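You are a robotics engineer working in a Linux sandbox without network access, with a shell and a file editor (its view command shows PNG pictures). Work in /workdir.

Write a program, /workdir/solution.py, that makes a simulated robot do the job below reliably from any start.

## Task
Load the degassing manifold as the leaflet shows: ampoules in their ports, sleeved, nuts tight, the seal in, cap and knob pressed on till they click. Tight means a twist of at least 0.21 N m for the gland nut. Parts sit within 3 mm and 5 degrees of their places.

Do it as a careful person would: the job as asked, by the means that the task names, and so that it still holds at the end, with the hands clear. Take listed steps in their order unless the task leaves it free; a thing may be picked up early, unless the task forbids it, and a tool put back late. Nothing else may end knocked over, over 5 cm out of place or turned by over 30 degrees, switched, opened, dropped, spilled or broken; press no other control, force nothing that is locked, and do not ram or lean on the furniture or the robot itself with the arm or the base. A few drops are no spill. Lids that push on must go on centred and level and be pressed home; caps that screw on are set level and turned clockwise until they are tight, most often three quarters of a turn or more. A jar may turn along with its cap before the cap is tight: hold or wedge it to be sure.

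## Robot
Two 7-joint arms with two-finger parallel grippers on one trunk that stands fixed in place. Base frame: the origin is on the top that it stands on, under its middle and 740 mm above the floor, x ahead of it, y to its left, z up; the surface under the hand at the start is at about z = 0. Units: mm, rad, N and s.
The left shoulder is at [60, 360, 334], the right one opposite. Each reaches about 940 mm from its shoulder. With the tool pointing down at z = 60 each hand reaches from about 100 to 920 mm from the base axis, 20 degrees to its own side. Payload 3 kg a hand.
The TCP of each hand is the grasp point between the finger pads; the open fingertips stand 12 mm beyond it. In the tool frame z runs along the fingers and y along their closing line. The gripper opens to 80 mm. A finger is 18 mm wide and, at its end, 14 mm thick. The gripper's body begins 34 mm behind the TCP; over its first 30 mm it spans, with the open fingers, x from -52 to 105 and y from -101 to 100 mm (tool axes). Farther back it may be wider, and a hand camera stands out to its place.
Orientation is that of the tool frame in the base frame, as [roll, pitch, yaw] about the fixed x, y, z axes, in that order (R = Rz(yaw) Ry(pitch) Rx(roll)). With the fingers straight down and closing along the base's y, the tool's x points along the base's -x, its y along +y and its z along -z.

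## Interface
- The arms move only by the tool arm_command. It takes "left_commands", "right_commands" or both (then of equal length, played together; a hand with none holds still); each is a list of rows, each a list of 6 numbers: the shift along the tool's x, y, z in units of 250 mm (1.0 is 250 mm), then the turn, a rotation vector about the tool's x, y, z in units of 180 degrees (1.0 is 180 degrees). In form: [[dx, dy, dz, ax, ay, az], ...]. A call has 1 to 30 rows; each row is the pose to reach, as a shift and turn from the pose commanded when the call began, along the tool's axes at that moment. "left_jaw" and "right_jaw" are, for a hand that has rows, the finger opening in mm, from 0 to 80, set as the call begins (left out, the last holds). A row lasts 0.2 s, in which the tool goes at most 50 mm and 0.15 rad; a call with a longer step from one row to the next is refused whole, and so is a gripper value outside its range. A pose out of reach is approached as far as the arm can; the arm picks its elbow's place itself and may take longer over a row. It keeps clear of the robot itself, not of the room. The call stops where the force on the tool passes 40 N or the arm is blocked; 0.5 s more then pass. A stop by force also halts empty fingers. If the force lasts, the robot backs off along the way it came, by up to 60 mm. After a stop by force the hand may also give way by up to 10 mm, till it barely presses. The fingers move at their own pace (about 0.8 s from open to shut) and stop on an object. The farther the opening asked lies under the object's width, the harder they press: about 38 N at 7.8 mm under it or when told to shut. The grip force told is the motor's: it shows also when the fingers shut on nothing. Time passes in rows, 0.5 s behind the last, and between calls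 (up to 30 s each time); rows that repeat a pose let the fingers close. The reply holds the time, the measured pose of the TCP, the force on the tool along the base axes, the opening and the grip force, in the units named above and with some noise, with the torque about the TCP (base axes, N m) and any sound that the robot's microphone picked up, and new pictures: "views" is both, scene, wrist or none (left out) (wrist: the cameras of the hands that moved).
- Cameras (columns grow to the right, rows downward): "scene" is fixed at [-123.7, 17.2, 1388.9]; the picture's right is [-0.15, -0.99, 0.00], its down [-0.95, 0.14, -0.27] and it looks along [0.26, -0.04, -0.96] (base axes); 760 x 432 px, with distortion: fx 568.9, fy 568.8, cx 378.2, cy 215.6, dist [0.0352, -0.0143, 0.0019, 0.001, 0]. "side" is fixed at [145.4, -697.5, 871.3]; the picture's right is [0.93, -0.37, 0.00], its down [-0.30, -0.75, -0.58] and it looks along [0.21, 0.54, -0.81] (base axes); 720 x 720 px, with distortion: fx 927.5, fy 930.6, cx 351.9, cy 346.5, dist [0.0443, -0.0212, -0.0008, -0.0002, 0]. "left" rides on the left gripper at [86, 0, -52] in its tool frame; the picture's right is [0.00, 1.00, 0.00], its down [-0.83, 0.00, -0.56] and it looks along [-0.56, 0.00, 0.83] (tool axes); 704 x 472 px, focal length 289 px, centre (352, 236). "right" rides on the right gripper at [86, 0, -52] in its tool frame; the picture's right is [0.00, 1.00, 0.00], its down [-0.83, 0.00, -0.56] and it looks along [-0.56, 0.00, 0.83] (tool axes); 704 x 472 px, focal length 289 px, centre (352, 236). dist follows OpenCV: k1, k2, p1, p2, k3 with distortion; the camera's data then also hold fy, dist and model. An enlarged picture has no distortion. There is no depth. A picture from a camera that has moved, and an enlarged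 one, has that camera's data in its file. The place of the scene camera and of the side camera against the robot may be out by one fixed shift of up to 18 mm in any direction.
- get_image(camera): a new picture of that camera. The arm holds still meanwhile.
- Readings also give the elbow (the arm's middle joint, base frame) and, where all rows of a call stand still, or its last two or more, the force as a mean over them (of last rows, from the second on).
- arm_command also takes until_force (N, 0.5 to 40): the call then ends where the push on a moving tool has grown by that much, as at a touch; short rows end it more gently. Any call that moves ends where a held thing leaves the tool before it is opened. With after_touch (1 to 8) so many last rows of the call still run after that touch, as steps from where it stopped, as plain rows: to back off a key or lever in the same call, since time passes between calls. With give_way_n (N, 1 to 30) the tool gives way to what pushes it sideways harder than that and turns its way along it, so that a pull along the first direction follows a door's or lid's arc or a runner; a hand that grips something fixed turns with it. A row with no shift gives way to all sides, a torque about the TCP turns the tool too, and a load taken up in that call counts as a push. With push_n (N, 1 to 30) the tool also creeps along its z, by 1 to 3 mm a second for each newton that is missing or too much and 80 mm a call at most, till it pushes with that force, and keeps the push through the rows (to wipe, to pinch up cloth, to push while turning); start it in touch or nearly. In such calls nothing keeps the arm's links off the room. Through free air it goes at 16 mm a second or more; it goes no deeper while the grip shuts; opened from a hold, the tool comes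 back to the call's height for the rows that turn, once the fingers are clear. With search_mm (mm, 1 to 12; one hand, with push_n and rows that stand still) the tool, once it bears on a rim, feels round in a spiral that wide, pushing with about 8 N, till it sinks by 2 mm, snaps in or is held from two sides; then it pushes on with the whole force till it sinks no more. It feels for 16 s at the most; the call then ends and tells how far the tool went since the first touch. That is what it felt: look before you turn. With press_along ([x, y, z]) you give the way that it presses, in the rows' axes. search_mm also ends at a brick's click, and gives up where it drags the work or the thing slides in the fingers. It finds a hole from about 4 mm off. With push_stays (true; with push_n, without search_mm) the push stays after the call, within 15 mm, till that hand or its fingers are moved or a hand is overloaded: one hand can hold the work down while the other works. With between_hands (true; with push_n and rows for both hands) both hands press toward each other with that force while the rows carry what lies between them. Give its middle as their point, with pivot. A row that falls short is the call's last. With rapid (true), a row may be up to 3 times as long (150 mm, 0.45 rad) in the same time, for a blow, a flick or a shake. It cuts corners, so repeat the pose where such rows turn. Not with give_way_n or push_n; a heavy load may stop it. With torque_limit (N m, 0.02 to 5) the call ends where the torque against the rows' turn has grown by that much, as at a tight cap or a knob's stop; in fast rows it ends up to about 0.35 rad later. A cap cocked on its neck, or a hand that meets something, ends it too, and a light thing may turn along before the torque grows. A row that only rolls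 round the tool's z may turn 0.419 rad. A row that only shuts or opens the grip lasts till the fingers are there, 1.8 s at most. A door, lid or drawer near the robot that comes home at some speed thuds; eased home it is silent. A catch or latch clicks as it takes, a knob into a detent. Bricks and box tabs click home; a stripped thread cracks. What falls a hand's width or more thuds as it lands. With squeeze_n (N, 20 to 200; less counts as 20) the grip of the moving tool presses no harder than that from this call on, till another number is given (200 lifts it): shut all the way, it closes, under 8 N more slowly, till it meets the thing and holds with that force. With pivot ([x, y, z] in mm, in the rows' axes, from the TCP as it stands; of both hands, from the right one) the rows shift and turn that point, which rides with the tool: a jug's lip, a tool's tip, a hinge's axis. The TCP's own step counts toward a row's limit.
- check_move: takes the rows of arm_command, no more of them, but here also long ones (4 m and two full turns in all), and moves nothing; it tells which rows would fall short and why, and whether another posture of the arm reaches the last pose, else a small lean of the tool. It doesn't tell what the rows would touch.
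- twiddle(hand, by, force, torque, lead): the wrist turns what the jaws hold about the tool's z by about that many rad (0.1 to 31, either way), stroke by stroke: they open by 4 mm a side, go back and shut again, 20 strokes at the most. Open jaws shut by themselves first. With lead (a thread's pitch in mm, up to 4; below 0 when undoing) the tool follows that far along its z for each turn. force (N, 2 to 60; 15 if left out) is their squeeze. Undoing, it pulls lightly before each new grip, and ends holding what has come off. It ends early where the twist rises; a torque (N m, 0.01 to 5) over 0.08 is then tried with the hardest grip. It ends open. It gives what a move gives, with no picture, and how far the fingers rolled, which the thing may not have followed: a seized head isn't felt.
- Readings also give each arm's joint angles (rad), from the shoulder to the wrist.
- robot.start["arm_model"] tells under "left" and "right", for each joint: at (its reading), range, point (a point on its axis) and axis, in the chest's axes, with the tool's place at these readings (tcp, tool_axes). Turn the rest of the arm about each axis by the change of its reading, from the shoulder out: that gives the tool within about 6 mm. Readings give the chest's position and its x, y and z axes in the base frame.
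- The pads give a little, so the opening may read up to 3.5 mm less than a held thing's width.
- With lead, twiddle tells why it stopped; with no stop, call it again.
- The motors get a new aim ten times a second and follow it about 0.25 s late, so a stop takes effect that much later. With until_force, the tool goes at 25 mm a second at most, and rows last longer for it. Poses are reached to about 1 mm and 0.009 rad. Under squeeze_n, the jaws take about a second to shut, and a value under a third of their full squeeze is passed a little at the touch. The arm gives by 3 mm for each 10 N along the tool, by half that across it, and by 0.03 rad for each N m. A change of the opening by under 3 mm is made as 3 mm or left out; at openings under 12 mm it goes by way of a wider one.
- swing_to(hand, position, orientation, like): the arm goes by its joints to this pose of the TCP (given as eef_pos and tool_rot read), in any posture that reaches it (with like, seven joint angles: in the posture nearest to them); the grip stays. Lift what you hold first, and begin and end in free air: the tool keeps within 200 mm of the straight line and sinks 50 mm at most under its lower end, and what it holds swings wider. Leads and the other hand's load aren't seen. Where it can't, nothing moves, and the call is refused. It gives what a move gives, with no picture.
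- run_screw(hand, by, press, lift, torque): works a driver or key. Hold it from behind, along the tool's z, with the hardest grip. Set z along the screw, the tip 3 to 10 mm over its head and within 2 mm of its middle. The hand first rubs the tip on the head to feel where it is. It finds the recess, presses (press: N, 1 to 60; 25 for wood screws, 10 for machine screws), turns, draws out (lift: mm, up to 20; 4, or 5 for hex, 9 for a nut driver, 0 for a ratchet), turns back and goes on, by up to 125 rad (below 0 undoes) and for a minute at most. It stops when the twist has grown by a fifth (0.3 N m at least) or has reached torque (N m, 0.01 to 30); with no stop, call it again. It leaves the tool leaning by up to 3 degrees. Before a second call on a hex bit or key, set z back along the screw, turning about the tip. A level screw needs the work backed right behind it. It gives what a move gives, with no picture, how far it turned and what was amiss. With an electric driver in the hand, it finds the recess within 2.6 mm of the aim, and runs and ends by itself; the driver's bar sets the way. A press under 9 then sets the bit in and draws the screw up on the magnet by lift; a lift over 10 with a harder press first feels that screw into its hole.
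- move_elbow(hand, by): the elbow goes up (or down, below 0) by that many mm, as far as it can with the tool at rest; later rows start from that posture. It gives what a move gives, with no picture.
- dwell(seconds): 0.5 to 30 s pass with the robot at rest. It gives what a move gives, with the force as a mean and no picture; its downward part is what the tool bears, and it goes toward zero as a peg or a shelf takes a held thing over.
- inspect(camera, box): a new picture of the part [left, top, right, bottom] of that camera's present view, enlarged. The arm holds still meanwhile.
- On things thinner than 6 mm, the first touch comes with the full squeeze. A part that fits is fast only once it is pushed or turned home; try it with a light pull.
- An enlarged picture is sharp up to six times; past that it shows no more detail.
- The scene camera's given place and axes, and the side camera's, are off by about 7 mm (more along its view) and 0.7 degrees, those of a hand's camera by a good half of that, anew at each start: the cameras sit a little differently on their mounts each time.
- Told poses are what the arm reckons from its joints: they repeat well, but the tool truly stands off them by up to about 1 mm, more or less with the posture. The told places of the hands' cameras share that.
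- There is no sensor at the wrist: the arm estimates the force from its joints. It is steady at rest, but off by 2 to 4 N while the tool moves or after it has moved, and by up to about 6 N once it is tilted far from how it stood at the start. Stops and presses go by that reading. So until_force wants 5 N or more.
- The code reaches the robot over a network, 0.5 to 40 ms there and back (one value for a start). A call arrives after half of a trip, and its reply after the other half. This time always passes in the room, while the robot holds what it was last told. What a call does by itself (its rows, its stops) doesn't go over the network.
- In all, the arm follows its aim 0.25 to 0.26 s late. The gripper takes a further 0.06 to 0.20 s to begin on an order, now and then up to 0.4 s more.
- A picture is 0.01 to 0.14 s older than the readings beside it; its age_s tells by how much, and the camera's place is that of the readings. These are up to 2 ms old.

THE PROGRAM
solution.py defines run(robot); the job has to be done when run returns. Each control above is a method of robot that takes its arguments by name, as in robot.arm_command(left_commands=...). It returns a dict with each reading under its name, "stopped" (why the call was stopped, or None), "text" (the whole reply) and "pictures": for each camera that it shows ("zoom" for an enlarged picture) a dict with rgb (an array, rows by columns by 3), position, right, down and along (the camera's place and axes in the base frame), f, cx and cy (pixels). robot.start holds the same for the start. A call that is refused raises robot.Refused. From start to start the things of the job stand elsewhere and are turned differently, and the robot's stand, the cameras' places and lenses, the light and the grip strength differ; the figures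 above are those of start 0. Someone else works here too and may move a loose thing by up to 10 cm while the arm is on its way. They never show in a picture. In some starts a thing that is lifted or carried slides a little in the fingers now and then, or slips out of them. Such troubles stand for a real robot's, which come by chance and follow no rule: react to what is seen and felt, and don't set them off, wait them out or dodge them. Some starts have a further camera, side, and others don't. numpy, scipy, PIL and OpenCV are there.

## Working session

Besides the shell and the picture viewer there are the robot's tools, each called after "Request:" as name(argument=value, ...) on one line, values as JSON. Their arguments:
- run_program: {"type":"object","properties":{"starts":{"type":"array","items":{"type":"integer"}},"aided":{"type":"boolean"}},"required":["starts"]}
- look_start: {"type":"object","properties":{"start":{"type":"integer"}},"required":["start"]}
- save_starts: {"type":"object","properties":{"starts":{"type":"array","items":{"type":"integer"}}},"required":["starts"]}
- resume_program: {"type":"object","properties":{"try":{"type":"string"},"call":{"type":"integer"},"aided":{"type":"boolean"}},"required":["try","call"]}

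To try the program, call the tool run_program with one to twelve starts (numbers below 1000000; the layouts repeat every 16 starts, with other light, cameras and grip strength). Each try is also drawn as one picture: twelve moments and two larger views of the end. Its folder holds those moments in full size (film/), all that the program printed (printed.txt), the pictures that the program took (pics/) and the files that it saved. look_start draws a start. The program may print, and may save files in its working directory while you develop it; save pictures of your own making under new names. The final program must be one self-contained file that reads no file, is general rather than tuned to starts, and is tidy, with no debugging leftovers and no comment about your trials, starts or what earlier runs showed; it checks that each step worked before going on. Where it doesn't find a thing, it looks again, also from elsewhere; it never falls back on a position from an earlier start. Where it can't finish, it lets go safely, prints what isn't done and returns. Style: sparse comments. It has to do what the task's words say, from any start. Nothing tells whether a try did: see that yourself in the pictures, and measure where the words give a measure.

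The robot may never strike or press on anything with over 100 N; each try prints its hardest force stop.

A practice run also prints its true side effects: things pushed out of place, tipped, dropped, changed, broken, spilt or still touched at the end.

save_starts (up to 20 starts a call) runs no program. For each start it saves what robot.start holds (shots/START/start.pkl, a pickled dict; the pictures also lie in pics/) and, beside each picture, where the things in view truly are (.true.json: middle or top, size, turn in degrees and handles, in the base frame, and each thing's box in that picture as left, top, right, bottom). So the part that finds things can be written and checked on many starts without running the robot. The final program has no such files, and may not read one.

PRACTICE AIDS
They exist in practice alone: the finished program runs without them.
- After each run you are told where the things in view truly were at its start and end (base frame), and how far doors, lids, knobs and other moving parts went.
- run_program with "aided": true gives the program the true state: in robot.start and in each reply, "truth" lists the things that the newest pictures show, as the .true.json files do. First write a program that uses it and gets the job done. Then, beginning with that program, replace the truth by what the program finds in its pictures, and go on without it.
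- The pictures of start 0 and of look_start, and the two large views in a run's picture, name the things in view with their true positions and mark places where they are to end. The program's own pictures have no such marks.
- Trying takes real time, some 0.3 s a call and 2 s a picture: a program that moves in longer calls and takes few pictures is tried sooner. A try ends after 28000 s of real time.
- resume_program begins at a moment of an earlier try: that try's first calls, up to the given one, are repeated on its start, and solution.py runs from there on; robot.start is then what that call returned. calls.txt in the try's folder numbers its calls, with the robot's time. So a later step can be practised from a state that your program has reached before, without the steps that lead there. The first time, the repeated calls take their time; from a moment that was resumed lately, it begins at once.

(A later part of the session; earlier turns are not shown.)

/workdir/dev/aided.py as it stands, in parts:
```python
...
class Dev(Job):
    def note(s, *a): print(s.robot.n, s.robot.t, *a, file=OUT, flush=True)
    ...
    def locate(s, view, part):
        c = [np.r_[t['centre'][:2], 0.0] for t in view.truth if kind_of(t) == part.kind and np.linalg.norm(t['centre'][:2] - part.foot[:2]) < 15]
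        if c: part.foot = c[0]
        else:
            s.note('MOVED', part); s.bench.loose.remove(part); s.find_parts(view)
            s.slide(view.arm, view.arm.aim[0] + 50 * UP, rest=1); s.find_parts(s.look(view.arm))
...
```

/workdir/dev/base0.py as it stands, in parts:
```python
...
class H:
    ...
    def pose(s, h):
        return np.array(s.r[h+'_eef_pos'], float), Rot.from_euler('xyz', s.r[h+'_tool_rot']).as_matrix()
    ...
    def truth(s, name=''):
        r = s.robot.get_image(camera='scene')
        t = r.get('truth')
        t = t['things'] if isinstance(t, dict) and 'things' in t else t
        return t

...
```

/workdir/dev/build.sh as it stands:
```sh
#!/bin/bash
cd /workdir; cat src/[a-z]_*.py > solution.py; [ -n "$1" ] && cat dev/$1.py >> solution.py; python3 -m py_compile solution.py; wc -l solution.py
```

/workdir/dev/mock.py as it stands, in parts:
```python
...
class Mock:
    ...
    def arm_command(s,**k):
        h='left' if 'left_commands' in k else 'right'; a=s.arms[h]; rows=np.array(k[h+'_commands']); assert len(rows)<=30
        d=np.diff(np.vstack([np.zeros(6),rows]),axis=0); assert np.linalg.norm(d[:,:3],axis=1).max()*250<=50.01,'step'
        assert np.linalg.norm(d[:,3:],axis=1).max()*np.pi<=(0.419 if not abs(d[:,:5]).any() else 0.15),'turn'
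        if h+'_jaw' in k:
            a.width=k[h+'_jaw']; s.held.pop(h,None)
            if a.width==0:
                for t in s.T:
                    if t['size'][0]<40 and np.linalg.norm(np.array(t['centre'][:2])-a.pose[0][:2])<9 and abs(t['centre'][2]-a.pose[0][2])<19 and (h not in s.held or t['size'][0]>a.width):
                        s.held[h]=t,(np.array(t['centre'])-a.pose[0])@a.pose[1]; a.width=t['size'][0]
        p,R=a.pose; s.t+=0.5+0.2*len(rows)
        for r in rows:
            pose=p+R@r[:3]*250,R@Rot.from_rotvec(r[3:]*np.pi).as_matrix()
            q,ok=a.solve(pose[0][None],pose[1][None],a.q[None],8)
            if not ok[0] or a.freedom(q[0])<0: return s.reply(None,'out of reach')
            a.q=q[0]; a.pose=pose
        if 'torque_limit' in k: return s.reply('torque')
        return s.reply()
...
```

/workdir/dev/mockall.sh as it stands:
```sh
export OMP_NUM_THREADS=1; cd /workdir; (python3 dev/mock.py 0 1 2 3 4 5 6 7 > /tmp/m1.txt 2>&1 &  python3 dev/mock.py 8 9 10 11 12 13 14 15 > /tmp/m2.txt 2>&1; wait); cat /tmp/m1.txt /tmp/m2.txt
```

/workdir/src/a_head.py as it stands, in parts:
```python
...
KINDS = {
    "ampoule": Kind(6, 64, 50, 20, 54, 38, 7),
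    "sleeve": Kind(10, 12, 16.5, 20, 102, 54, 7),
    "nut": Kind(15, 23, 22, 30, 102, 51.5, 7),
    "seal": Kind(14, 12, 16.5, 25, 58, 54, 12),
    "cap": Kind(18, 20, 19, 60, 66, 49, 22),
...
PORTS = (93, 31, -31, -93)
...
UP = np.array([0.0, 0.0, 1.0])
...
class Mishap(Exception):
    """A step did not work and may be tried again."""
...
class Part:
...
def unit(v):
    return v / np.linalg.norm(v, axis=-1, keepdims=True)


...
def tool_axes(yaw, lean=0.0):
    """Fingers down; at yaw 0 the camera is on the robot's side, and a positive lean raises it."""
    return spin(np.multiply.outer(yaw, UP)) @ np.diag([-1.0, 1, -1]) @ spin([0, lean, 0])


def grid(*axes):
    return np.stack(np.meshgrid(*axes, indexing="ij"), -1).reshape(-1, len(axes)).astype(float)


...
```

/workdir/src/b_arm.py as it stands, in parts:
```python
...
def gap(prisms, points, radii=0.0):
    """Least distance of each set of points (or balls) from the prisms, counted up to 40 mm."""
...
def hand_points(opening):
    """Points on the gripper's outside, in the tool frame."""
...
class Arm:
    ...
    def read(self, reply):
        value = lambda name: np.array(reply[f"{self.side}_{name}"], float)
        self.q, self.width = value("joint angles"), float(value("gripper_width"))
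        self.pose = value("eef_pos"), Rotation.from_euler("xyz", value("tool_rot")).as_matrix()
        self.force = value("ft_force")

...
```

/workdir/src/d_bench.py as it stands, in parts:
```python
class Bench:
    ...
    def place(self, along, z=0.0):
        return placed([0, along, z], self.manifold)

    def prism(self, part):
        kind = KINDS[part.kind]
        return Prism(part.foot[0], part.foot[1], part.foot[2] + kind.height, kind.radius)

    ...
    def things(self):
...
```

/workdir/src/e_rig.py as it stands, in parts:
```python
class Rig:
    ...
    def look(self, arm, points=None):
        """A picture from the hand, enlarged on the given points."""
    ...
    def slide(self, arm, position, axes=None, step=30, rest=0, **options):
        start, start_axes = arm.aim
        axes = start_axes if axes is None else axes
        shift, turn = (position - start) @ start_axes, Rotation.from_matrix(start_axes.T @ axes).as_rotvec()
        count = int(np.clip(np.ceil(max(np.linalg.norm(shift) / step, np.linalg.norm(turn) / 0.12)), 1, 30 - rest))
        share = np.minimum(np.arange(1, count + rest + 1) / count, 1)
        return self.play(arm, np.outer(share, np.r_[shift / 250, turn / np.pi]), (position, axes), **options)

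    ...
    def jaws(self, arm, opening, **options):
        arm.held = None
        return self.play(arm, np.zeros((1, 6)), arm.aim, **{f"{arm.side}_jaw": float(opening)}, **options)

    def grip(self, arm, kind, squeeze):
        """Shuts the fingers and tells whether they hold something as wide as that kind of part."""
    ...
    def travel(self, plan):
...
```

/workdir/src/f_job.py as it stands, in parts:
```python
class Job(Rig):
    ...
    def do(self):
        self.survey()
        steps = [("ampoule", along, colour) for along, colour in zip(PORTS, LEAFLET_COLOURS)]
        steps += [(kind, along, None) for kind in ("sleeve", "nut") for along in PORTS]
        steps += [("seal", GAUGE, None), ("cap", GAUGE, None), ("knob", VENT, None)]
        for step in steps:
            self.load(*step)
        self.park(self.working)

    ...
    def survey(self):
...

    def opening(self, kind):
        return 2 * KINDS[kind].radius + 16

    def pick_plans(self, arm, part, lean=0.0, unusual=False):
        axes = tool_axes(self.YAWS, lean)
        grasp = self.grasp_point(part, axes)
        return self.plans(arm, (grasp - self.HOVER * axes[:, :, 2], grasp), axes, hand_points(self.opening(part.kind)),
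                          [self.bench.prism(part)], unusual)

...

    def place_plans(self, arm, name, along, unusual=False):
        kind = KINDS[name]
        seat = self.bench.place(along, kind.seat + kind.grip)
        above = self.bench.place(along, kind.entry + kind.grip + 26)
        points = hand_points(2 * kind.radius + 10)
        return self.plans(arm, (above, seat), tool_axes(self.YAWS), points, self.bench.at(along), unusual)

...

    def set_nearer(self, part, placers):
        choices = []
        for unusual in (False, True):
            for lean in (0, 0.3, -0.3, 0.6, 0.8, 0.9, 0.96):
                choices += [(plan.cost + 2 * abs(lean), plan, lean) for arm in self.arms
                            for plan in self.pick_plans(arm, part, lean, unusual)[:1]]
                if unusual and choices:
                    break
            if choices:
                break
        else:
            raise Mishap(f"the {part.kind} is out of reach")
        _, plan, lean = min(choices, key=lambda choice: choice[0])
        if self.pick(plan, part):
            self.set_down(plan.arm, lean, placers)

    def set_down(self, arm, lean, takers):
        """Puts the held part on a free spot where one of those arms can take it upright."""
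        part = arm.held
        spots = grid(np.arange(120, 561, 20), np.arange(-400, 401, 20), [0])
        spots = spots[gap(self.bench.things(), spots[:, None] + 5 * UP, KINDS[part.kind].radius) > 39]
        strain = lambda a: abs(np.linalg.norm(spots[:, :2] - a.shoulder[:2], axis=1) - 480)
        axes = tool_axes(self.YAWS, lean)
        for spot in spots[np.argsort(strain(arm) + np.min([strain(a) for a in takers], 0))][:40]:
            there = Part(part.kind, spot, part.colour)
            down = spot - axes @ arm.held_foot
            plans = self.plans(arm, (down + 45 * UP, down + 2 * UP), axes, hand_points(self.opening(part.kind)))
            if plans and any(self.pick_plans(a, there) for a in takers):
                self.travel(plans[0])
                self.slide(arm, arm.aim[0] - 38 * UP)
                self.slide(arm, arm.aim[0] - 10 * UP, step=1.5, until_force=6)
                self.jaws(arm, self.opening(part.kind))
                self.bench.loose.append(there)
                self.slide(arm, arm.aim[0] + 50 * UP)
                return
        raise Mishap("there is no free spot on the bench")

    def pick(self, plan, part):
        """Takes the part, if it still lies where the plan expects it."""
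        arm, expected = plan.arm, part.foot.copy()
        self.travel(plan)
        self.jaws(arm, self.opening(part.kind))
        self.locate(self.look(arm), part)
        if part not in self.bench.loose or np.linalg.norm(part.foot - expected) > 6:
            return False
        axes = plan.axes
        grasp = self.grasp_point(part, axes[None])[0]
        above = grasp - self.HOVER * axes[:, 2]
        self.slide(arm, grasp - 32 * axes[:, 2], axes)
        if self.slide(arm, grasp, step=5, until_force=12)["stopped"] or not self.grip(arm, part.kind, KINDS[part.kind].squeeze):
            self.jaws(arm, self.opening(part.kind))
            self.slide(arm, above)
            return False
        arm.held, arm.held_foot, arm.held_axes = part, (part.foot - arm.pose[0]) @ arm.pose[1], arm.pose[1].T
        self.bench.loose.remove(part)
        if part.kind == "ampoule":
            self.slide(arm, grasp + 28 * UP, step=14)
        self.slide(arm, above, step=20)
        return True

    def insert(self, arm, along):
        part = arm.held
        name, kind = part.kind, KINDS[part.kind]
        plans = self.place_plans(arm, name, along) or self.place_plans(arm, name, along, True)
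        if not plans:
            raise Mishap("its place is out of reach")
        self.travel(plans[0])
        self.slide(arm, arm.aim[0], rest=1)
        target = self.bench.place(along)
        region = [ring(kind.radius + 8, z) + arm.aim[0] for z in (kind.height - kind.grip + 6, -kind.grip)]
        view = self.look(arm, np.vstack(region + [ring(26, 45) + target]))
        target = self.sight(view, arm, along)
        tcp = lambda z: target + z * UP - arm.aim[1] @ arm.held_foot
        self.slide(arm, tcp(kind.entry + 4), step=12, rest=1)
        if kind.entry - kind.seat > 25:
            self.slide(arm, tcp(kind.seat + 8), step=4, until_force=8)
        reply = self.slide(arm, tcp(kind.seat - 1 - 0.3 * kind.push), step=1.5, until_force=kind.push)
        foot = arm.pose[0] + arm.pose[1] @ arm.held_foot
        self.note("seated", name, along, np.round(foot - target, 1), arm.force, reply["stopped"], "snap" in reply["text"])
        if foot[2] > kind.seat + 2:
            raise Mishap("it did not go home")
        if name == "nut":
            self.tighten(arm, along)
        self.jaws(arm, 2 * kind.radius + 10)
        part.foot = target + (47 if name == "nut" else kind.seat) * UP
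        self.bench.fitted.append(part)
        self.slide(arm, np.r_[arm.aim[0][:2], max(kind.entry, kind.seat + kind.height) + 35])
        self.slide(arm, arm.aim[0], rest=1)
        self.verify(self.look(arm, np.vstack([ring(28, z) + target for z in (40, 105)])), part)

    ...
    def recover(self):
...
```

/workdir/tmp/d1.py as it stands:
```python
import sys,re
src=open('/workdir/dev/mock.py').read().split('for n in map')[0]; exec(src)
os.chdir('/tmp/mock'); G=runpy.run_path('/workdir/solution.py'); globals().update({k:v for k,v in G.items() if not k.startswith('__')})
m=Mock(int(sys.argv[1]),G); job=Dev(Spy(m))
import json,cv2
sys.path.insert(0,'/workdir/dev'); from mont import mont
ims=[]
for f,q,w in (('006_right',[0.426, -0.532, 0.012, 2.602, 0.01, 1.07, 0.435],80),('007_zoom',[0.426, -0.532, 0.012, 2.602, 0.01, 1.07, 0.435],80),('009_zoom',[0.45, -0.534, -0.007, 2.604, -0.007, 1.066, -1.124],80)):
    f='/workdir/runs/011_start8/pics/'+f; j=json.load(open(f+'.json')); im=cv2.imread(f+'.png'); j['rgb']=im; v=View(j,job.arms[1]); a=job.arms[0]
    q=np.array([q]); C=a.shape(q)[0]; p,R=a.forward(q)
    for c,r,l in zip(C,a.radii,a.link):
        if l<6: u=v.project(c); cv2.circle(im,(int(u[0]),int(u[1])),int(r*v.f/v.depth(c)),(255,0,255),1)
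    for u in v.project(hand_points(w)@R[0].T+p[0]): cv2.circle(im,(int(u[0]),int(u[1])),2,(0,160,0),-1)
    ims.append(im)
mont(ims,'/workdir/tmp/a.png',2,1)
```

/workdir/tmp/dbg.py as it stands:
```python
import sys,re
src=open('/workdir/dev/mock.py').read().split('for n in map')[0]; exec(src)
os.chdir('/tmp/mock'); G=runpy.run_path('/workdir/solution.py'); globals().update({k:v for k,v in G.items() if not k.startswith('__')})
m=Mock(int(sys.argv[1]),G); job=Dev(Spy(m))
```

```bash
cd /workdir; for n in 2 10 12; do echo "--- $n"; grep -v stroke /tmp/mock/$n/out.txt | grep -B4 -m1 MISHAP | cut -c1-170; done; cat tmp/dbg.py > tmp/d1.py; cat >> tmp/d1.py <<'E'
job.survey(); P=job.planner
for part in job.bench.loose:
    if part.kind=='ampoule': continue
    r=[np.linalg.norm(part.foot[:2]-a.shoulder[:2]) for a in job.arms]
    if min(r)>300: continue
    o=[]
    for a in job.arms:
        for un in (False,True):
            for lean in (0,.3,-.3,-.5,.6,.8,.9,.96):
                p=job.pick_plans(a,part,lean,un)
                if p: o.append(f'{a.side[0]}{"U" if un else ""}{lean}:{p[0].cost:.1f}')
    print(part.kind,part.foot[:2],np.round(r),' '.join(o))
E
for n in 2 8 10 12; do echo $n; python3 tmp/d1.py $n; done
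```

```text
--- 2
138 151.8 in hand [ 0.  -0.  19.5] change [0. 0. 3.] tilt 0 w 21.0
141 157.9 seated sleeve 93 [-0.   0.  50.9] [0. 0. 0.] None False
145 160.6 verify [('seal sleeve', [235.99999999999997, 243.0, 56.89999999999998], 0, [np.float64(50.89999999999998), np.float64(62.89999999999998)])]
145 160.6 == load sleeve 31 None cpu 34.3
145 160.6 MISHAP sleeve 31 the sleeve is out of reach
--- 10
212 241.5 in hand [ 0.  -0.  19.5] change [-0. -0.  3.] tilt 0 w 21.0
215 247.4 seated sleeve -31 [ 0.   0.  50.9] [0. 0. 0.] None False
219 250.1 verify [('seal sleeve', [236.0, 169.0, 56.90000000000001], 0, [np.float64(50.90000000000001), np.float64(62.90000000000001)])]
219 250.1 == load sleeve -93 None cpu 37.1
219 250.1 MISHAP sleeve -93 the sleeve is out of reach
--- 12
187 208.5 in hand [ 0.  -0.  16.5] change [0. 0. 0.] tilt 0 w 21.0
190 214.4 seated sleeve -31 [ 0.   0.  50.9] [0. 0. 0.] None False
194 217.1 verify [('seal sleeve', [336.0, 169.0, 56.900000000000006], 0, [np.float64(50.900000000000006), np.float64(62.900000000000006)])]
194 217.1 == load sleeve -93 None cpu 55.1
194 217.1 MISHAP sleeve -93 the sleeve is out of reach
2
sleeve [135. 233.] [147. 598.] 
sleeve [ 57. 231.] [129. 591.] l0.96:3.7 lU0.96:3.5 rU0.96:5.2
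seal [152. 437.] [120. 802.] 
nut [ 199. -109.] [489. 287.] l0:0.5 l0.3:1.8 l-0.3:2.3 l-0.5:2.6 l0.6:1.9 l0.8:2.0 l0.9:2.1 l0.96:2.1 lU0:0.6 lU0.3:1.8 lU-0.3:2.3 lU-0.5:2.3 lU0.6:1.9 lU0.8:2.0 lU0.9:2.1 lU0.96:2.1 r0.3:3.2 r-0.3:4.0 r-0.5:3.1 r0.6:2.0 r0.8:3.1 r0.9:2.8 r0.96:2.7 rU0:3.4 rU0.3:3.2 rU-0.3:3.9 rU-0.5:3.1 rU0.6:2.0 rU0.8:3.1 rU0.9:2.8 rU0.96:2.7
cap [230. 418.] [179. 796.] l0.6:3.7 l0.8:2.8 l0.9:2.4 l0.96:2.3 lU0:4.8 lU0.3:5.4 lU-0.3:5.1 lU-0.5:5.2 lU0.6:3.7 lU0.8:2.9 lU0.9:2.4 lU0.96:2.3 rU0.3:5.0 rU-0.3:3.4
knob [59. 98.] [262. 458.] l-0.3:5.1 l-0.5:4.8 l0.6:3.9 l0.8:3.4 l0.9:3.8 l0.96:3.4 lU0:4.0 lU0.3:4.1 lU-0.3:4.0 lU-0.5:4.6 lU0.6:3.9 lU0.8:3.5 lU0.9:3.8 lU0.96:3.4 r-0.5:2.5 r0.6:2.1 r0.8:2.2 r0.9:2.1 r0.96:2.2 rU0:2.3 rU0.3:2.8 rU-0.3:2.6 rU-0.5:2.4 rU0.6:2.1 rU0.8:2.2 rU0.9:2.2 rU0.96:2.1
8
sleeve [154. 239.] [153. 606.] l0.8:3.1 l0.9:2.7 l0.96:2.5 lU-0.3:5.0 lU0.6:5.0 lU0.8:3.2 lU0.9:2.7 lU0.96:2.5 r-0.3:2.0 r-0.5:2.2 r0.6:2.4 r0.8:2.4 r0.9:2.3 r0.96:2.4 rU-0.3:2.0 rU-0.5:2.2 rU0.6:2.4 rU0.8:2.4 rU0.9:2.3 rU0.96:2.3
sleeve [330. 325.] [272. 736.] l0.3:3.4 l-0.3:4.3 l-0.5:3.4 l0.6:1.9 l0.8:1.7 l0.9:1.7 l0.96:1.8 lU0:3.9 lU0.3:3.4 lU-0.3:3.8 lU-0.5:3.5 lU0.6:1.9 lU0.8:1.7 lU0.9:1.7 lU0.96:1.8 r0:1.5 r0.3:2.2 r-0.3:1.9 r-0.5:2.0 r0.6:2.3 r0.8:2.4 r0.9:2.5 r0.96:2.6 rU0:1.5 rU0.3:2.1 rU-0.3:1.9 rU-0.5:2.0 rU0.6:2.3 rU0.8:2.4 rU0.9:2.5 rU0.96:2.6
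sleeve [286. 387.] [228. 781.] l-0.5:4.3 l0.6:2.8 l0.8:1.9 l0.9:1.7 l0.96:1.7 lU0:4.2 lU0.3:4.5 lU-0.3:4.3 lU-0.5:4.3 lU0.6:2.8 lU0.8:1.9 lU0.9:1.7 lU0.96:1.7 r0:2.8 r0.3:2.3 r-0.3:2.0 r-0.5:2.1 r0.6:2.4 r0.8:2.5 r0.9:2.5 r0.96:2.6 rU0:2.5 rU0.3:2.3 rU-0.3:2.0 rU-0.5:2.0 rU0.6:2.4 rU0.8:2.5 rU0.9:2.6 rU0.96:2.6
seal [170. 377.] [111. 745.] 
nut [ 181. -134.] [509. 256.] l0:0.5 l0.3:1.7 l-0.3:2.0 l-0.5:2.6 l0.6:1.9 l0.8:1.9 l0.9:2.0 l0.96:2.1 lU0:0.5 lU0.3:1.7 lU-0.3:2.0 lU-0.5:2.3 lU0.6:1.9 lU0.8:1.9 lU0.9:1.9 lU0.96:2.0 r0.3:3.8 r-0.3:4.5 r-0.5:3.6 r0.6:2.3 r0.8:1.8 r0.9:1.8 r0.96:1.9 rU0:3.2 rU0.3:3.8 rU-0.3:4.1 rU-0.5:3.6 rU0.6:2.4 rU0.8:1.8 rU0.9:1.8 rU0.96:1.9
nut [ 307. -343.] [745. 248.] l0:0.5 l0.3:2.1 l-0.3:1.8 l-0.5:1.9 l0.6:2.2 l0.8:2.3 l0.9:2.3 l0.96:2.4 lU0:0.6 lU0.3:2.1 lU-0.3:1.8 lU-0.5:1.9 lU0.6:2.2 lU0.8:2.3 lU0.9:2.4 lU0.96:2.4 r0.3:3.9 r-0.3:4.7 r-0.5:3.8 r0.6:2.5 r0.8:1.8 r0.9:1.8 r0.96:1.8 rU0:3.2 rU0.3:4.0 rU-0.3:4.2 rU-0.5:3.8 rU0.6:2.5 rU0.8:1.8 rU0.9:1.8 rU0.96:1.8
10
sleeve [ 97. 222.] [143. 583.] l0.8:3.5 lU0.8:3.6 r-0.5:2.3 r0.8:2.6 rU-0.5:2.3 rU0.8:2.6
sleeve [129. 264.] [118. 628.] 
seal [153. 465.] [140. 830.] l0.8:3.5 l0.9:3.0 l0.96:2.8 lU0.8:3.5 lU0.9:3.1 lU0.96:2.8
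nut [  33. -153.] [514. 209.] l-0.5:2.6 l0.6:2.4 l0.8:2.5 l0.9:2.4 l0.96:2.4 lU0.3:2.9 lU-0.3:2.6 lU-0.5:2.5 lU0.6:2.4 lU0.8:2.5 lU0.9:2.5 lU0.96:2.5 r0.8:3.9 r0.9:3.6 r0.96:3.4 rU0:3.9 rU0.3:4.6 rU-0.3:4.4 rU-0.5:5.1 rU0.6:5.3 rU0.8:4.0 rU0.9:3.6 rU0.96:3.4
nut [ 186. -193.] [567. 209.] l0:0.6 l0.3:2.1 l-0.3:1.9 l-0.5:2.4 l0.6:2.2 l0.8:2.3 l0.9:2.4 l0.96:2.4 lU0:0.6 lU0.3:2.1 lU-0.3:2.0 lU-0.5:2.2 lU0.6:2.2 lU0.8:2.2 lU0.9:2.4 lU0.96:2.5 r-0.5:4.5 r0.6:3.2 r0.8:2.3 r0.9:2.0 r0.96:1.9 rU0:3.8 rU0.3:4.8 rU-0.3:4.4 rU-0.5:4.5 rU0.6:3.2 rU0.8:2.3 rU0.9:2.0 rU0.96:1.9
knob [127. 139.] [231. 503.] l-0.5:5.2 l0.6:3.3 lU0:3.9 lU0.3:4.4 lU-0.3:4.8 lU-0.5:5.2 lU0.6:3.4 r0:1.9 r0.3:2.0 r-0.3:2.3 r0.6:2.1 rU0:1.6 rU0.3:1.9 rU-0.3:2.2 rU-0.5:5.7 rU0.6:2.1
12
sleeve [150. 242.] [148. 609.] l0.8:3.3 l0.9:2.9 l0.96:2.6 lU-0.3:4.9 lU0.8:3.3 lU0.9:2.9 lU0.96:2.7 r-0.3:2.0 r-0.5:2.2 r0.8:2.4 r0.9:2.4 r0.96:2.4 rU-0.3:2.0 rU-0.5:2.2 rU0.8:2.4 rU0.9:2.4 rU0.96:2.4
sleeve [177. 307.] [129. 677.] l0.9:3.4 l0.96:3.2 lU0.9:3.5 lU0.96:3.2 r0.9:2.7 r0.96:2.7 rU0.9:2.7 rU0.96:2.8
nut [ 195. -224.] [599. 192.] l0:0.7 l0.3:2.1 l-0.3:1.9 l-0.5:2.2 l0.6:2.1 l0.8:2.2 l0.9:2.3 l0.96:2.3 lU0:0.6 lU0.3:2.1 lU-0.3:1.9 lU-0.5:2.1 lU0.6:2.1 lU0.8:2.2 lU0.9:2.2 lU0.96:2.3 r-0.5:5.0 r0.6:3.5 r0.8:2.6 r0.9:2.1 r0.96:1.9 rU0:4.2 rU0.3:5.0 rU-0.3:4.7 rU-0.5:4.9 rU0.6:3.5 rU0.8:2.6 rU0.9:2.1 rU0.96:1.9
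cap [240. 489.] [222. 868.] l-0.5:4.3 l0.6:2.9 l0.8:2.0 l0.9:1.9 l0.96:1.7 lU0:4.0 lU0.3:4.4 lU-0.3:4.3 lU-0.5:4.3 lU0.6:2.9 lU0.8:2.1 lU0.9:1.9 lU0.96:1.7 r0.8:3.6 r0.9:4.0 rU0.8:3.6 rU0.9:4.0
knob [147. 132.] [244. 500.] l0.3:4.0 l-0.3:4.7 l-0.5:3.8 l0.6:2.7 l0.8:1.9 l0.9:1.8 l0.96:1.8 lU0:3.8 lU0.3:4.0 lU-0.3:4.1 lU-0.5:3.8 lU0.6:2.7 lU0.8:1.9 lU0.9:1.8 lU0.96:1.8 r0:1.4 r0.3:1.9 r-0.3:2.2 r-0.5:2.5 r0.6:2.1 r0.8:2.1 r0.9:2.1 r0.96:2.1 rU0:1.3 rU0.3:1.9 rU-0.3:2.2 rU-0.5:2.3 rU0.6:2.0 rU0.8:2.0 rU0.9:2.1 rU0.96:2.1
```

```bash
cd /workdir; python3 - <<'E'
s=open('src/f_job.py').read()
a=s.index('    def opening(self, kind):'); b=s.index('    def place_plans')
s=s[:a]+'''    def opening(self, part, axes):
        return 2 * KINDS[part.kind].radius + (16 if axes[2, 2] < -0.8 else 30)

    def pick_plans(self, arm, part, lean=0.0, unusual=False):
        """Plans to come down on a part. A leaning hand goes as low as it can, and may grip a little short."""
        if lean:
            axes = tool_axes(np.tile(np.arange(48) * np.pi / 24, 2), lean)
            lowest = (hand_points(0) @ axes[0].T)[:, 2].min()
            short = unit(axes[:, :, 2] * [1, 1, 0]) * np.repeat(7 * abs(np.sin(lean)) + np.array([0, 2.5]), 48)[:, None]
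            grasp = part.foot + (1.5 - lowest) * UP - short
        else:
            axes, grasp = tool_axes(self.YAWS), part.foot + KINDS[part.kind].grip * UP
        points = hand_points(self.opening(part, axes[0]))
        plans = self.plans(arm, (grasp + self.HOVER * UP, grasp), axes, points, [self.bench.prism(part)], unusual)
        offset = lambda plan: np.linalg.norm((plan.position - part.foot)[:2])
        return sorted((p._replace(cost=p.cost + 0.2 * offset(p)) for p in plans), key=lambda p: p.cost)

'''+s[b:]
a=s.index('    def set_nearer'); b=s.index('    def set_down')
s=s[:a]+'''    def set_nearer(self, part, takers):
        choices = []
        for lean in (0, 0.3, -0.3, -0.45, 0.6, -0.56, 0.75, 0.85, 0.9, 0.95):
            for arm in self.arms:
                plans = self.pick_plans(arm, part, lean) or self.pick_plans(arm, part, lean, True)
                choices += [(plan.cost + 2 * lean ** 2, plan, lean) for plan in plans[:1]]
            if choices and min(c[0] for c in choices) < 2.5 + 2 * lean ** 2:
                break
        if not choices:
            raise Mishap(f"the {part.kind} is out of reach")
        _, plan, lean = min(choices, key=lambda choice: choice[0])
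        self.note("nearer", part, plan.arm.side, lean, plan.cost)
        if self.pick(plan, part):
            self.set_down(plan.arm, lean, takers)

    def clear_corners(self):
        """Brings out the parts that no upright hand could take once the manifold is loaded."""
        for _ in range(15):
            self.bench.fitted = [Part("ampoule", self.bench.place(along, 38)) for along in PORTS]
            stuck = [p for p in self.bench.loose if not any(self.pick_plans(arm, p) for arm in self.arms)]
            self.bench.fitted = []
            if not stuck:
                return
            try:
                self.set_nearer(max(stuck, key=lambda p: min(np.linalg.norm(p.foot - a.shoulder) for a in self.arms)), self.arms)
            except Mishap as problem:
                self.note("MISHAP corner", problem)
                self.recover()

'''+s[b:]
s=s.replace("        self.survey()\n","        self.survey()\n        self.clear_corners()\n")
s=s.replace("hand_points(self.opening(part.kind)))","hand_points(self.opening(part, axes[0])))").replace("self.jaws(arm, self.opening(part.kind))\n                self.bench","self.jaws(arm, self.opening(part, axes[0]))\n                self.bench")
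a=s.index('    def pick(self'); b=s.index('    def insert')
s=s[:a]+'''    def pick(self, plan, part):
        """Takes the part, if it still lies where the plan expects it."""
        arm, expected, opening = plan.arm, part.foot.copy(), self.opening(part, plan.axes)
        self.travel(plan)
        self.jaws(arm, opening)
        self.locate(self.look(arm), part)
        if part not in self.bench.loose or np.linalg.norm(part.foot - expected) > 6:
            return False
        above = plan.position + part.foot - expected
        grasp = above - self.HOVER * UP
        self.slide(arm, grasp + 30 * UP, plan.axes)
        self.slide(arm, grasp, step=5, until_force=12)
        self.note("grasp", part, arm.pose[0] - grasp, arm.force)
        if arm.pose[0][2] > grasp[2] + 2.5 or not self.grip(arm, part.kind, KINDS[part.kind].squeeze):
            self.note("MISSED", arm.width)
            self.jaws(arm, opening)
            self.slide(arm, above, plan.axes)
            return False
        arm.held, arm.held_foot, arm.held_axes = part, (part.foot - arm.pose[0]) @ arm.pose[1], arm.pose[1].T
        self.bench.loose.remove(part)
        self.slide(arm, above, plan.axes, step=14)
        return True

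'''+s[b:]
open('src/f_job.py','w').write(s)
s=open('dev/mock.py').read()
s=s.replace("            a.width=k[h+'_jaw']; s.held.pop(h,None)\n","""            a.width=k[h+'_jaw']
            if h in s.held:
                t=s.held.pop(h)[0]
                if t['foot_top_z'][0]<5: t['centre'][2]=t['size'][2]/2; t['foot_top_z']=[0,t['size'][2]]
""")
open('dev/mock.py','w').write(s)
E
dev/build.sh aided; bash dev/mockall.sh; grep -h nearer /tmp/mock/{2,8,10,12,9,7}/out.txt | cut -c1-150
```

```text
861 solution.py
0 True sim 672 cpu 20 swings 77 mishaps 0 strokes 36
1 True sim 658 cpu 25 swings 75 mishaps 0 strokes 36
FAILED Mishap('the sleeve would not go in')
2 False sim 327 cpu 18 swings 60 mishaps 6 strokes 0
3 True sim 609 cpu 16 swings 60 mishaps 0 strokes 36
4 True sim 629 cpu 17 swings 63 mishaps 0 strokes 36
5 True sim 616 cpu 16 swings 61 mishaps 0 strokes 36
6 True sim 586 cpu 14 swings 54 mishaps 0 strokes 36
7 True sim 695 cpu 22 swings 76 mishaps 0 strokes 36
8 True sim 613 cpu 16 swings 59 mishaps 0 strokes 36
9 True sim 702 cpu 27 swings 84 mishaps 0 strokes 36
FAILED Mishap('the sleeve would not go in')
10 False sim 308 cpu 37 swings 53 mishaps 18 strokes 0
11 True sim 572 cpu 11 swings 50 mishaps 0 strokes 37
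12 True sim 664 cpu 24 swings 74 mishaps 0 strokes 36
13 True sim 559 cpu 11 swings 50 mishaps 0 strokes 36
14 True sim 708 cpu 23 swings 86 mishaps 0 strokes 36
15 True sim 615 cpu 15 swings 61 mishaps 0 strokes 36
34 38.7 nearer Part(kind='nut', foot=array([450., -29.,   0.]), colour=None) right -0.3 2.537194465130095
49 56.3 nearer Part(kind='knob', foot=array([59., 98.,  0.]), colour=None) right 0 2.3424257536774653
65 77.4 nearer Part(kind='cap', foot=array([230., 418.,   0.]), colour=None) right -0.56 2.887206295105545
80 96.9 nearer Part(kind='sleeve', foot=array([135., 233.,   0.]), colour=None) right -0.3 2.4776284487761577
94 113.1 nearer Part(kind='sleeve', foot=array([ 57., 231.,   0.]), colour=None) right -0.56 4.256179859981478
109 136.0 nearer Part(kind='seal', foot=array([152., 437.,   0.]), colour=None) left 0.95 4.702708005932319
234 271.2 nearer Part(kind='sleeve', foot=array([361., 470.,   0.]), colour=None) left 0 3.517011096450589
34 40.0 nearer Part(kind='sleeve', foot=array([154., 239.,   0.]), colour=None) right -0.3 2.4382983460712717
51 60.6 nearer Part(kind='seal', foot=array([170., 377.,   0.]), colour=None) left 0.95 5.294992970463772
34 39.4 nearer Part(kind='nut', foot=array([  33., -153.,    0.]), colour=None) left -0.3 3.1563816687209028
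48 56.7 nearer Part(kind='sleeve', foot=array([ 97., 222.,   0.]), colour=None) right -0.3 2.8060417791719336
65 77.8 nearer Part(kind='seal', foot=array([153., 465.,   0.]), colour=None) left 0.85 4.688841438199448
207 212.4 nearer Part(kind='sleeve', foot=array([357., 529.,   0.]), colour=None) left 0.3 2.7871842771722832
243 256.7 nearer Part(kind='sleeve', foot=array([410., 415.,   0.]), colour=None) left 0.3 2.579159173824211
34 40.1 nearer Part(kind='sleeve', foot=array([300., 540.,   0.]), colour=None) left 0.6 2.573995585862031
48 56.8 nearer Part(kind='cap', foot=array([240., 489.,   0.]), colour=None) left 0 3.9786285362280505
63 78.7 nearer Part(kind='sleeve', foot=array([150., 242.,   0.]), colour=None) right -0.3 2.4346711430660735
79 100.2 nearer Part(kind='sleeve', foot=array([177., 307.,   0.]), colour=None) right -0.56 3.648041208038752
35 39.8 nearer Part(kind='seal', foot=array([259., 596.,   0.]), colour=None) left 0.6 2.552865454853251
49 56.8 nearer Part(kind='sleeve', foot=array([274., 518.,   0.]), colour=None) left 0 3.881407382476591
64 77.6 nearer Part(kind='cap', foot=array([111., 246.,   0.]), colour=None) right -0.56 3.173642971005119
168 190.5 nearer Part(kind='sleeve', foot=array([403., 409.,   0.]), colour=None) right -0.3 2.4791521237770615
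202 229.4 nearer Part(kind='sleeve', foot=array([392., 503.,   0.]), colour=None) left 0.3 2.408052605454891
239 274.3 nearer Part(kind='sleeve', foot=array([471., 558.,   0.]), colour=None) left 0 1.3951708679424193
34 41.4 nearer Part(kind='knob', foot=array([ 287., -540.,    0.]), colour=None) right 0.6 2.777384813368678
49 60.1 nearer Part(kind='nut', foot=array([ 309., -475.,    0.]), colour=None) right 0 3.215315116978318
64 81.1 nearer Part(kind='nut', foot=array([ 154., -484.,    0.]), colour=None) right -0.3 5.211221678390754
205 235.4 nearer Part(kind='sleeve', foot=array([177., 104.,   0.]), colour=None) right 0 1.3792168566694059
353 429.9 nearer Part(kind='nut', foot=array([ 453., -361.,    0.]), colour=None) right 0 1.3996724021751383
427 532.7 nearer Part(kind='nut', foot=array([120., 140.,   0.]), colour=None) right 0 1.651499172913725
```

```bash
cd /workdir; for n in 2 10; do echo "--- $n"; grep -v stroke /tmp/mock/$n/out.txt | grep -B4 -m2 MISHAP | cut -c1-170; done;  cat tmp/dbg.py > tmp/d1.py; cat >> tmp/d1.py <<'E'
job.survey(); P=job.planner
part=[p for p in job.bench.loose if abs(p.foot[0]-129)<2][0]
job.bench.loose=[p for p in job.bench.loose if p is part or p.kind=='ampoule']
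for lean in (-.56,-.62,.9,.95,1.0,1.05):
  axes = tool_axes(np.arange(48) * np.pi / 24, lean); lowest = (hand_points(0) @ axes[0].T)[:, 2].min()
  g=part.foot+(1.5-lowest)*UP-unit(axes[:,:,2]*[1,1,0])*7*abs(np.sin(lean)); pts=hand_points(50)@axes.transpose(0,2,1)+g[:,None]
  a=gap(P.trunk,pts)+1; b=gap([t for t in job.bench.things() if t!=job.bench.prism(part)],pts)
  print(lean,round(1.5-lowest,1),[(i,round(a[i],1),round(b[i],1)) for i in range(48) if a[i]>-4])
E
python3 tmp/d1.py 10 | sed 's/np.float64//g'
```

```text
--- 2
264 309.1 in hand [ 0.   0.  16.5] change [ 0. -0.  0.] tilt 0 w 21.0
267 315.0 seated sleeve -31 [ 0.   0.  50.9] [0. 0. 0.] None False
271 317.7 verify [('seal sleeve', [236.0, 119.0, 56.900000000000006], 0, [np.float64(50.900000000000006), np.float64(62.900000000000006)])]
271 317.7 == load sleeve -93 None cpu 62.7
271 317.7 MISHAP sleeve -93 no sleeve is in sight
274 319.3 MISHAP sleeve -93 no sleeve is in sight
--- 10
67 82.2   swing right [ 370. -330.  550.] [ 0.1  -0.72  0.    2.16  0.    1.7   0.1 ] off 0.0
68 84.3   swing left [157. 469.  71.] [-0.82  0.08  0.    2.92 -0.03  0.99 -0.01] off 0.0
72 87.6 grasp Part(kind='seal', foot=array([153., 465.,   0.]), colour=None) [ 0.  0. -0.] [0. 0. 0.]
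76 92.6   swing left [480. 405.  61.] [-0.54  0.42  0.18  2.38  0.91  0.96  0.43] off 0.0
80 97.0 MISHAP corner the sleeve is out of reach
83 98.6 MISHAP corner the sleeve is out of reach
-0.56 16.4 []
-0.62 16.7 [(16, (-2.1), (-5.7)), (17, (-1.6), (-8.9)), (18, (-3.1), (-1.9))]
0.9 16.1 [(39, (-1.9), (-1.2)), (40, (-1.9), (-5.8)), (41, (-1.9), (-8.5)), (42, (-1.9), (0.0)), (43, (-2.2), (0.0))]
0.95 19.4 [(39, (-0.2), (-1.3)), (40, (2.6), (-5.8)), (41, (3.0), (-8.1)), (42, (1.5), (0.0)), (43, (-2.0), (0.0))]
1.0 22.6 [(39, (0.0), (-1.3)), (40, (3.4), (-5.3)), (41, (5.2), (-7.8)), (42, (1.8), (0.0)), (43, (-1.8), (0.0))]
1.05 25.7 [(39, (0.3), (-1.2)), (40, (3.6), (-4.6)), (41, (5.4), (-7.9)), (42, (2.0), (0.0)), (43, (-1.5), (0.0))]
```

```bash
cd /workdir; python3 - <<'E'
import sys; sys.path.insert(0,'tmp'); from truth import truth
from collections import Counter
for s in range(16):
    c=Counter(t['name'].split()[-1] for t in truth(s))
    if (c['sleeve'],c['nut'],c['seal'],c['cap'],c['knob'])!=(4,4,1,1,1): print(s,c)
s=open('src/f_job.py').read()
a=s.index('    def opening(self, part'); b=s.index('    def place_plans')
s=s[:a]+'''    def opening(self, part, tcp, axes):
        """Wide enough to come down on the part with the TCP there."""
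        aside = abs((part.foot - tcp) @ axes[:, 1])
        return min(80, 2 * (KINDS[part.kind].radius + aside) + (16 if axes[2, 2] < -0.7 else 28))

    def pick_plans(self, arm, part, lean=0.0, aside=0.0, unusual=False):
        """Plans to come down on a part. A leaning hand goes as low as it can, and may grip a little short.

        With the hand aside of the part, the shutting fingers draw it in along the bench."""
        if lean:
            axes = tool_axes(np.tile(np.arange(48) * np.pi / 24, 2), lean)
            lowest = (hand_points(0) @ axes[0].T)[:, 2].min()
            short = np.repeat(7 * abs(np.sin(lean)) + np.array([0, 2.5]), 48)[:, None]
            grasp = part.foot + (1.5 - lowest) * UP - short * unit(axes[:, :, 2] * [1, 1, 0]) + aside * axes[:, :, 1]
        else:
            axes = tool_axes(self.YAWS)
            grasp = np.tile(part.foot + KINDS[part.kind].grip * UP, (len(axes), 1))
        points = hand_points(self.opening(part, grasp[0], axes[0]))
        plans = self.plans(arm, (grasp + self.HOVER * UP, grasp), axes, points, [self.bench.prism(part)], unusual)
        offset = lambda plan: np.linalg.norm((plan.position - part.foot)[:2])
        return sorted((p._replace(cost=p.cost + 0.1 * offset(p)) for p in plans), key=lambda p: p.cost)

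'''+s[b:]
s=s.replace('''        for lean in (0, 0.3, -0.3, -0.45, 0.6, -0.56, 0.75, 0.85, 0.9, 0.95):
            for arm in self.arms:
                plans = self.pick_plans(arm, part, lean) or self.pick_plans(arm, part, lean, True)
                choices += [(plan.cost + 2 * lean ** 2, plan, lean) for plan in plans[:1]]
            if choices and min(c[0] for c in choices) < 2.5 + 2 * lean ** 2:
                break
''','''        most = 35 - KINDS[part.kind].radius
        for lean, aside in grid([0, 0.3, -0.3, -0.45, 0.6, -0.56, 0.75, 0.85, 0.9, 0.95], [0]).tolist() + grid(
                [-0.45, -0.56, 0.85, 0.9, 0.95], [most / 2, -most / 2, most, -most]).tolist():
            if choices and (aside or min(c[0] for c in choices) < 2.5 + 2 * lean ** 2):
                break
            for arm in self.arms:
                plans = self.pick_plans(arm, part, lean, aside) or self.pick_plans(arm, part, lean, aside, True)
                choices += [(plan.cost + 2 * lean ** 2, plan, lean) for plan in plans[:1]]
''')
s=s.replace("hand_points(self.opening(part, axes[0])))","hand_points(opening))").replace("self.jaws(arm, self.opening(part, axes[0]))\n                self.bench","self.jaws(arm, opening)\n                self.bench")
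s=s.replace("        axes = tool_axes(self.YAWS, lean)\n        for spot","        axes, opening = tool_axes(self.YAWS, lean), 2 * KINDS[part.kind].radius + 16\n        for spot")
s=s.replace("self.opening(part, plan.axes)","self.opening(part, plan.position, plan.axes)")
s=s.replace("(part.foot - arm.pose[0]) @ arm.pose[1], arm.pose[1].T","(part.foot - arm.pose[0]) @ arm.pose[1] * [1, 0, 1], arm.pose[1].T")
open('src/f_job.py','w').write(s)
s=open('dev/mock.py').read()
s=s.replace("np.linalg.norm(np.array(t['centre'][:2])-a.pose[0][:2])<9 and","(abs((np.array(t['centre'])-a.pose[0])@np.c_[np.cross(a.pose[1][:,1],[0,0,1]),a.pose[1][:,1]])<[9,old/2]).all() and").replace("a.width=k[h+'_jaw']\n","old=a.width; a.width=k[h+'_jaw']\n").replace("(np.array(t['centre'])-a.pose[0])@a.pose[1]; a.width","(np.array(t['centre'])-a.pose[0])@a.pose[1]*[1,0,1]; a.width")
open('dev/mock.py','w').write(s)
E
dev/build.sh aided; OMP_NUM_THREADS=1 python3 dev/mock.py 10 8; grep -h nearer /tmp/mock/{8,10}/out.txt | cut -c1-150
```

```text
2 Counter({'ampoule': 4, 'nut': 4, 'sleeve': 3, 'seal': 1, 'cap': 1, 'knob': 1, 'leaflet': 1, 'binder': 1})
868 solution.py
FAILED Mishap('the sleeve would not go in')
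10 False sim 308 cpu 62 swings 52 mishaps 18 strokes 0
8 True sim 613 cpu 16 swings 59 mishaps 0 strokes 36
34 40.0 nearer Part(kind='sleeve', foot=array([154., 239.,   0.]), colour=None) right -0.3 2.231434201408333
51 60.6 nearer Part(kind='seal', foot=array([170., 377.,   0.]), colour=None) left 0.95 4.475602117111212
34 39.4 nearer Part(kind='nut', foot=array([  33., -153.,    0.]), colour=None) left -0.3 2.9495175240579634
48 56.7 nearer Part(kind='sleeve', foot=array([ 97., 222.,   0.]), colour=None) right -0.3 2.51571584965739
65 78.7 nearer Part(kind='seal', foot=array([153., 465.,   0.]), colour=None) left 0.9 3.974468745689382
206 212.1 nearer Part(kind='sleeve', foot=array([357., 529.,   0.]), colour=None) left 0.3 2.580320132509349
242 256.5 nearer Part(kind='sleeve', foot=array([410., 415.,   0.]), colour=None) left 0.3 2.372295029161272
```

```bash
cd /workdir; cat tmp/dbg.py > tmp/d1.py; cat >> tmp/d1.py <<'E'
job.survey(); P=job.planner
part=[p for p in job.bench.loose if abs(p.foot[0]-129)<2][0]
job.bench.loose=[p for p in job.bench.loose if p is part or p.kind=='ampoule']
th=[t for t in job.bench.things() if t!=job.bench.prism(part)]
for lean in (-.3,-.45,-.56,-.62,.75,.85,.9,.95,1.0):
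 o=[]
 for aside in (-27,-20,-12,12,20,27):
  axes = tool_axes(np.arange(144) * np.pi / 72, lean); lowest = (hand_points(0) @ axes[0].T)[:, 2].min()
  g=part.foot+(1.5-lowest)*UP-unit(axes[:,:,2]*[1,1,0])*(7*abs(np.sin(lean))+2.5)+aside*axes[:,:,1]; pts=hand_points(min(80,2*(10+abs(aside))+10))@axes.transpose(0,2,1)+g[:,None]
  a=gap(P.trunk,pts)+1; b=gap(th,pts)-2; i=np.minimum(a,b).argmax()
  o.append(f'{aside}: {i*2.5:.0f}deg {a[i]:.1f} {b[i]:.1f} |')
 print(lean,*o)
E
python3 tmp/d1.py 10
```

```text
-0.3 -27: 98deg -8.1 -2.0 | -20: 92deg -11.4 -7.0 | -12: 90deg -15.3 -7.9 | 12: 162deg -15.7 -11.8 | 20: 158deg -11.2 -2.0 | 27: 155deg -7.5 -3.9 |
-0.45 -27: 102deg -3.2 -2.0 | -20: 100deg -5.8 -2.0 | -12: 90deg -9.1 -5.7 | 12: 160deg -8.6 -8.1 | 20: 150deg -6.2 -4.3 | 27: 148deg -3.3 -3.3 |
-0.56 -27: 108deg -1.0 -2.0 | -20: 108deg -1.2 -2.0 | -12: 102deg -3.6 -2.0 | 12: 125deg -3.2 -2.0 | 20: 138deg -1.9 -2.0 | 27: 130deg -1.7 -2.0 |
-0.62 -27: 108deg -1.0 -2.0 | -20: 102deg -3.6 -3.9 | -12: 102deg -3.6 -2.0 | 12: 115deg -1.0 -2.0 | 20: 115deg -1.2 -2.0 | 27: 115deg -1.1 -1.0 |
0.75 -27: 332deg -4.5 -0.3 | -20: 305deg -5.9 -2.0 | -12: 315deg -5.9 -2.0 | 12: 285deg -5.9 -2.0 | 20: 285deg -5.9 -3.9 | 27: 280deg -4.6 -5.0 |
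0.85 -27: 318deg -1.2 -2.0 | -20: 285deg -3.0 -2.0 | -12: 285deg -3.0 -2.0 | 12: 285deg -3.0 -2.0 | 20: 285deg -1.8 -2.0 | 27: 285deg -1.6 -2.0 |
0.9 -27: 285deg -1.9 -2.0 | -20: 285deg -1.9 -2.0 | -12: 298deg -1.5 -2.0 | 12: 285deg -1.6 -2.0 | 20: 285deg -1.6 -2.0 | 27: 285deg -1.4 -2.0 |
0.95 -27: 285deg 0.8 -2.0 | -20: 285deg -1.4 -2.0 | -12: 298deg 4.2 -2.0 | 12: 285deg -1.4 -2.0 | 20: 285deg -1.4 -2.0 | 27: 285deg -1.2 -2.0 |
1.0 -27: 282deg -1.9 -2.0 | -20: 285deg -1.1 -2.0 | -12: 285deg -1.9 -2.0 | 12: 285deg -1.2 -2.0 | 20: 285deg -1.2 -2.0 | 27: 285deg -0.9 -2.0 |
```

```bash
cd /workdir; cat tmp/dbg.py > tmp/d1.py; cat >> tmp/d1.py <<'E'
job.survey(); P=job.planner
part=[p for p in job.bench.loose if abs(p.foot[0]-129)<2][0]
job.bench.loose=[p for p in job.bench.loose if p is part or p.kind=='ampoule']
th=[t for t in job.bench.things() if t!=job.bench.prism(part)]
for lean in (-.3,-.4,-.45,-.5,-.56,.85,.9,.95):
 for short in (7,9,11):
  o=[]
  for aside in (-26,-20,-12,12,20,26):
   axes = tool_axes(np.arange(144) * np.pi / 72, lean); lowest = (hand_points(0) @ axes[0].T)[:, 2].min()
   g=part.foot+(1.5-lowest)*UP-unit(axes[:,:,2]*[1,1,0])*short+aside*axes[:,:,1]; pts=hand_points(min(80,2*(10+abs(aside))+8))@axes.transpose(0,2,1)+g[:,None]
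   a=gap(P.trunk,pts)+1; b=gap(th,pts)-2; a[b<0]=-99; i=a.argmax()
   if a[i]>-4: o.append(f'{aside}: {i*2.5:.0f}deg {a[i]:.1f} {b[i]:.1f} n={(a>0).sum()} |')
  if o: print(lean,short,*o)
E
python3 tmp/d1.py 10
```

```text
-0.5 9 26: 132deg -2.3 0.0 n=0 |
```

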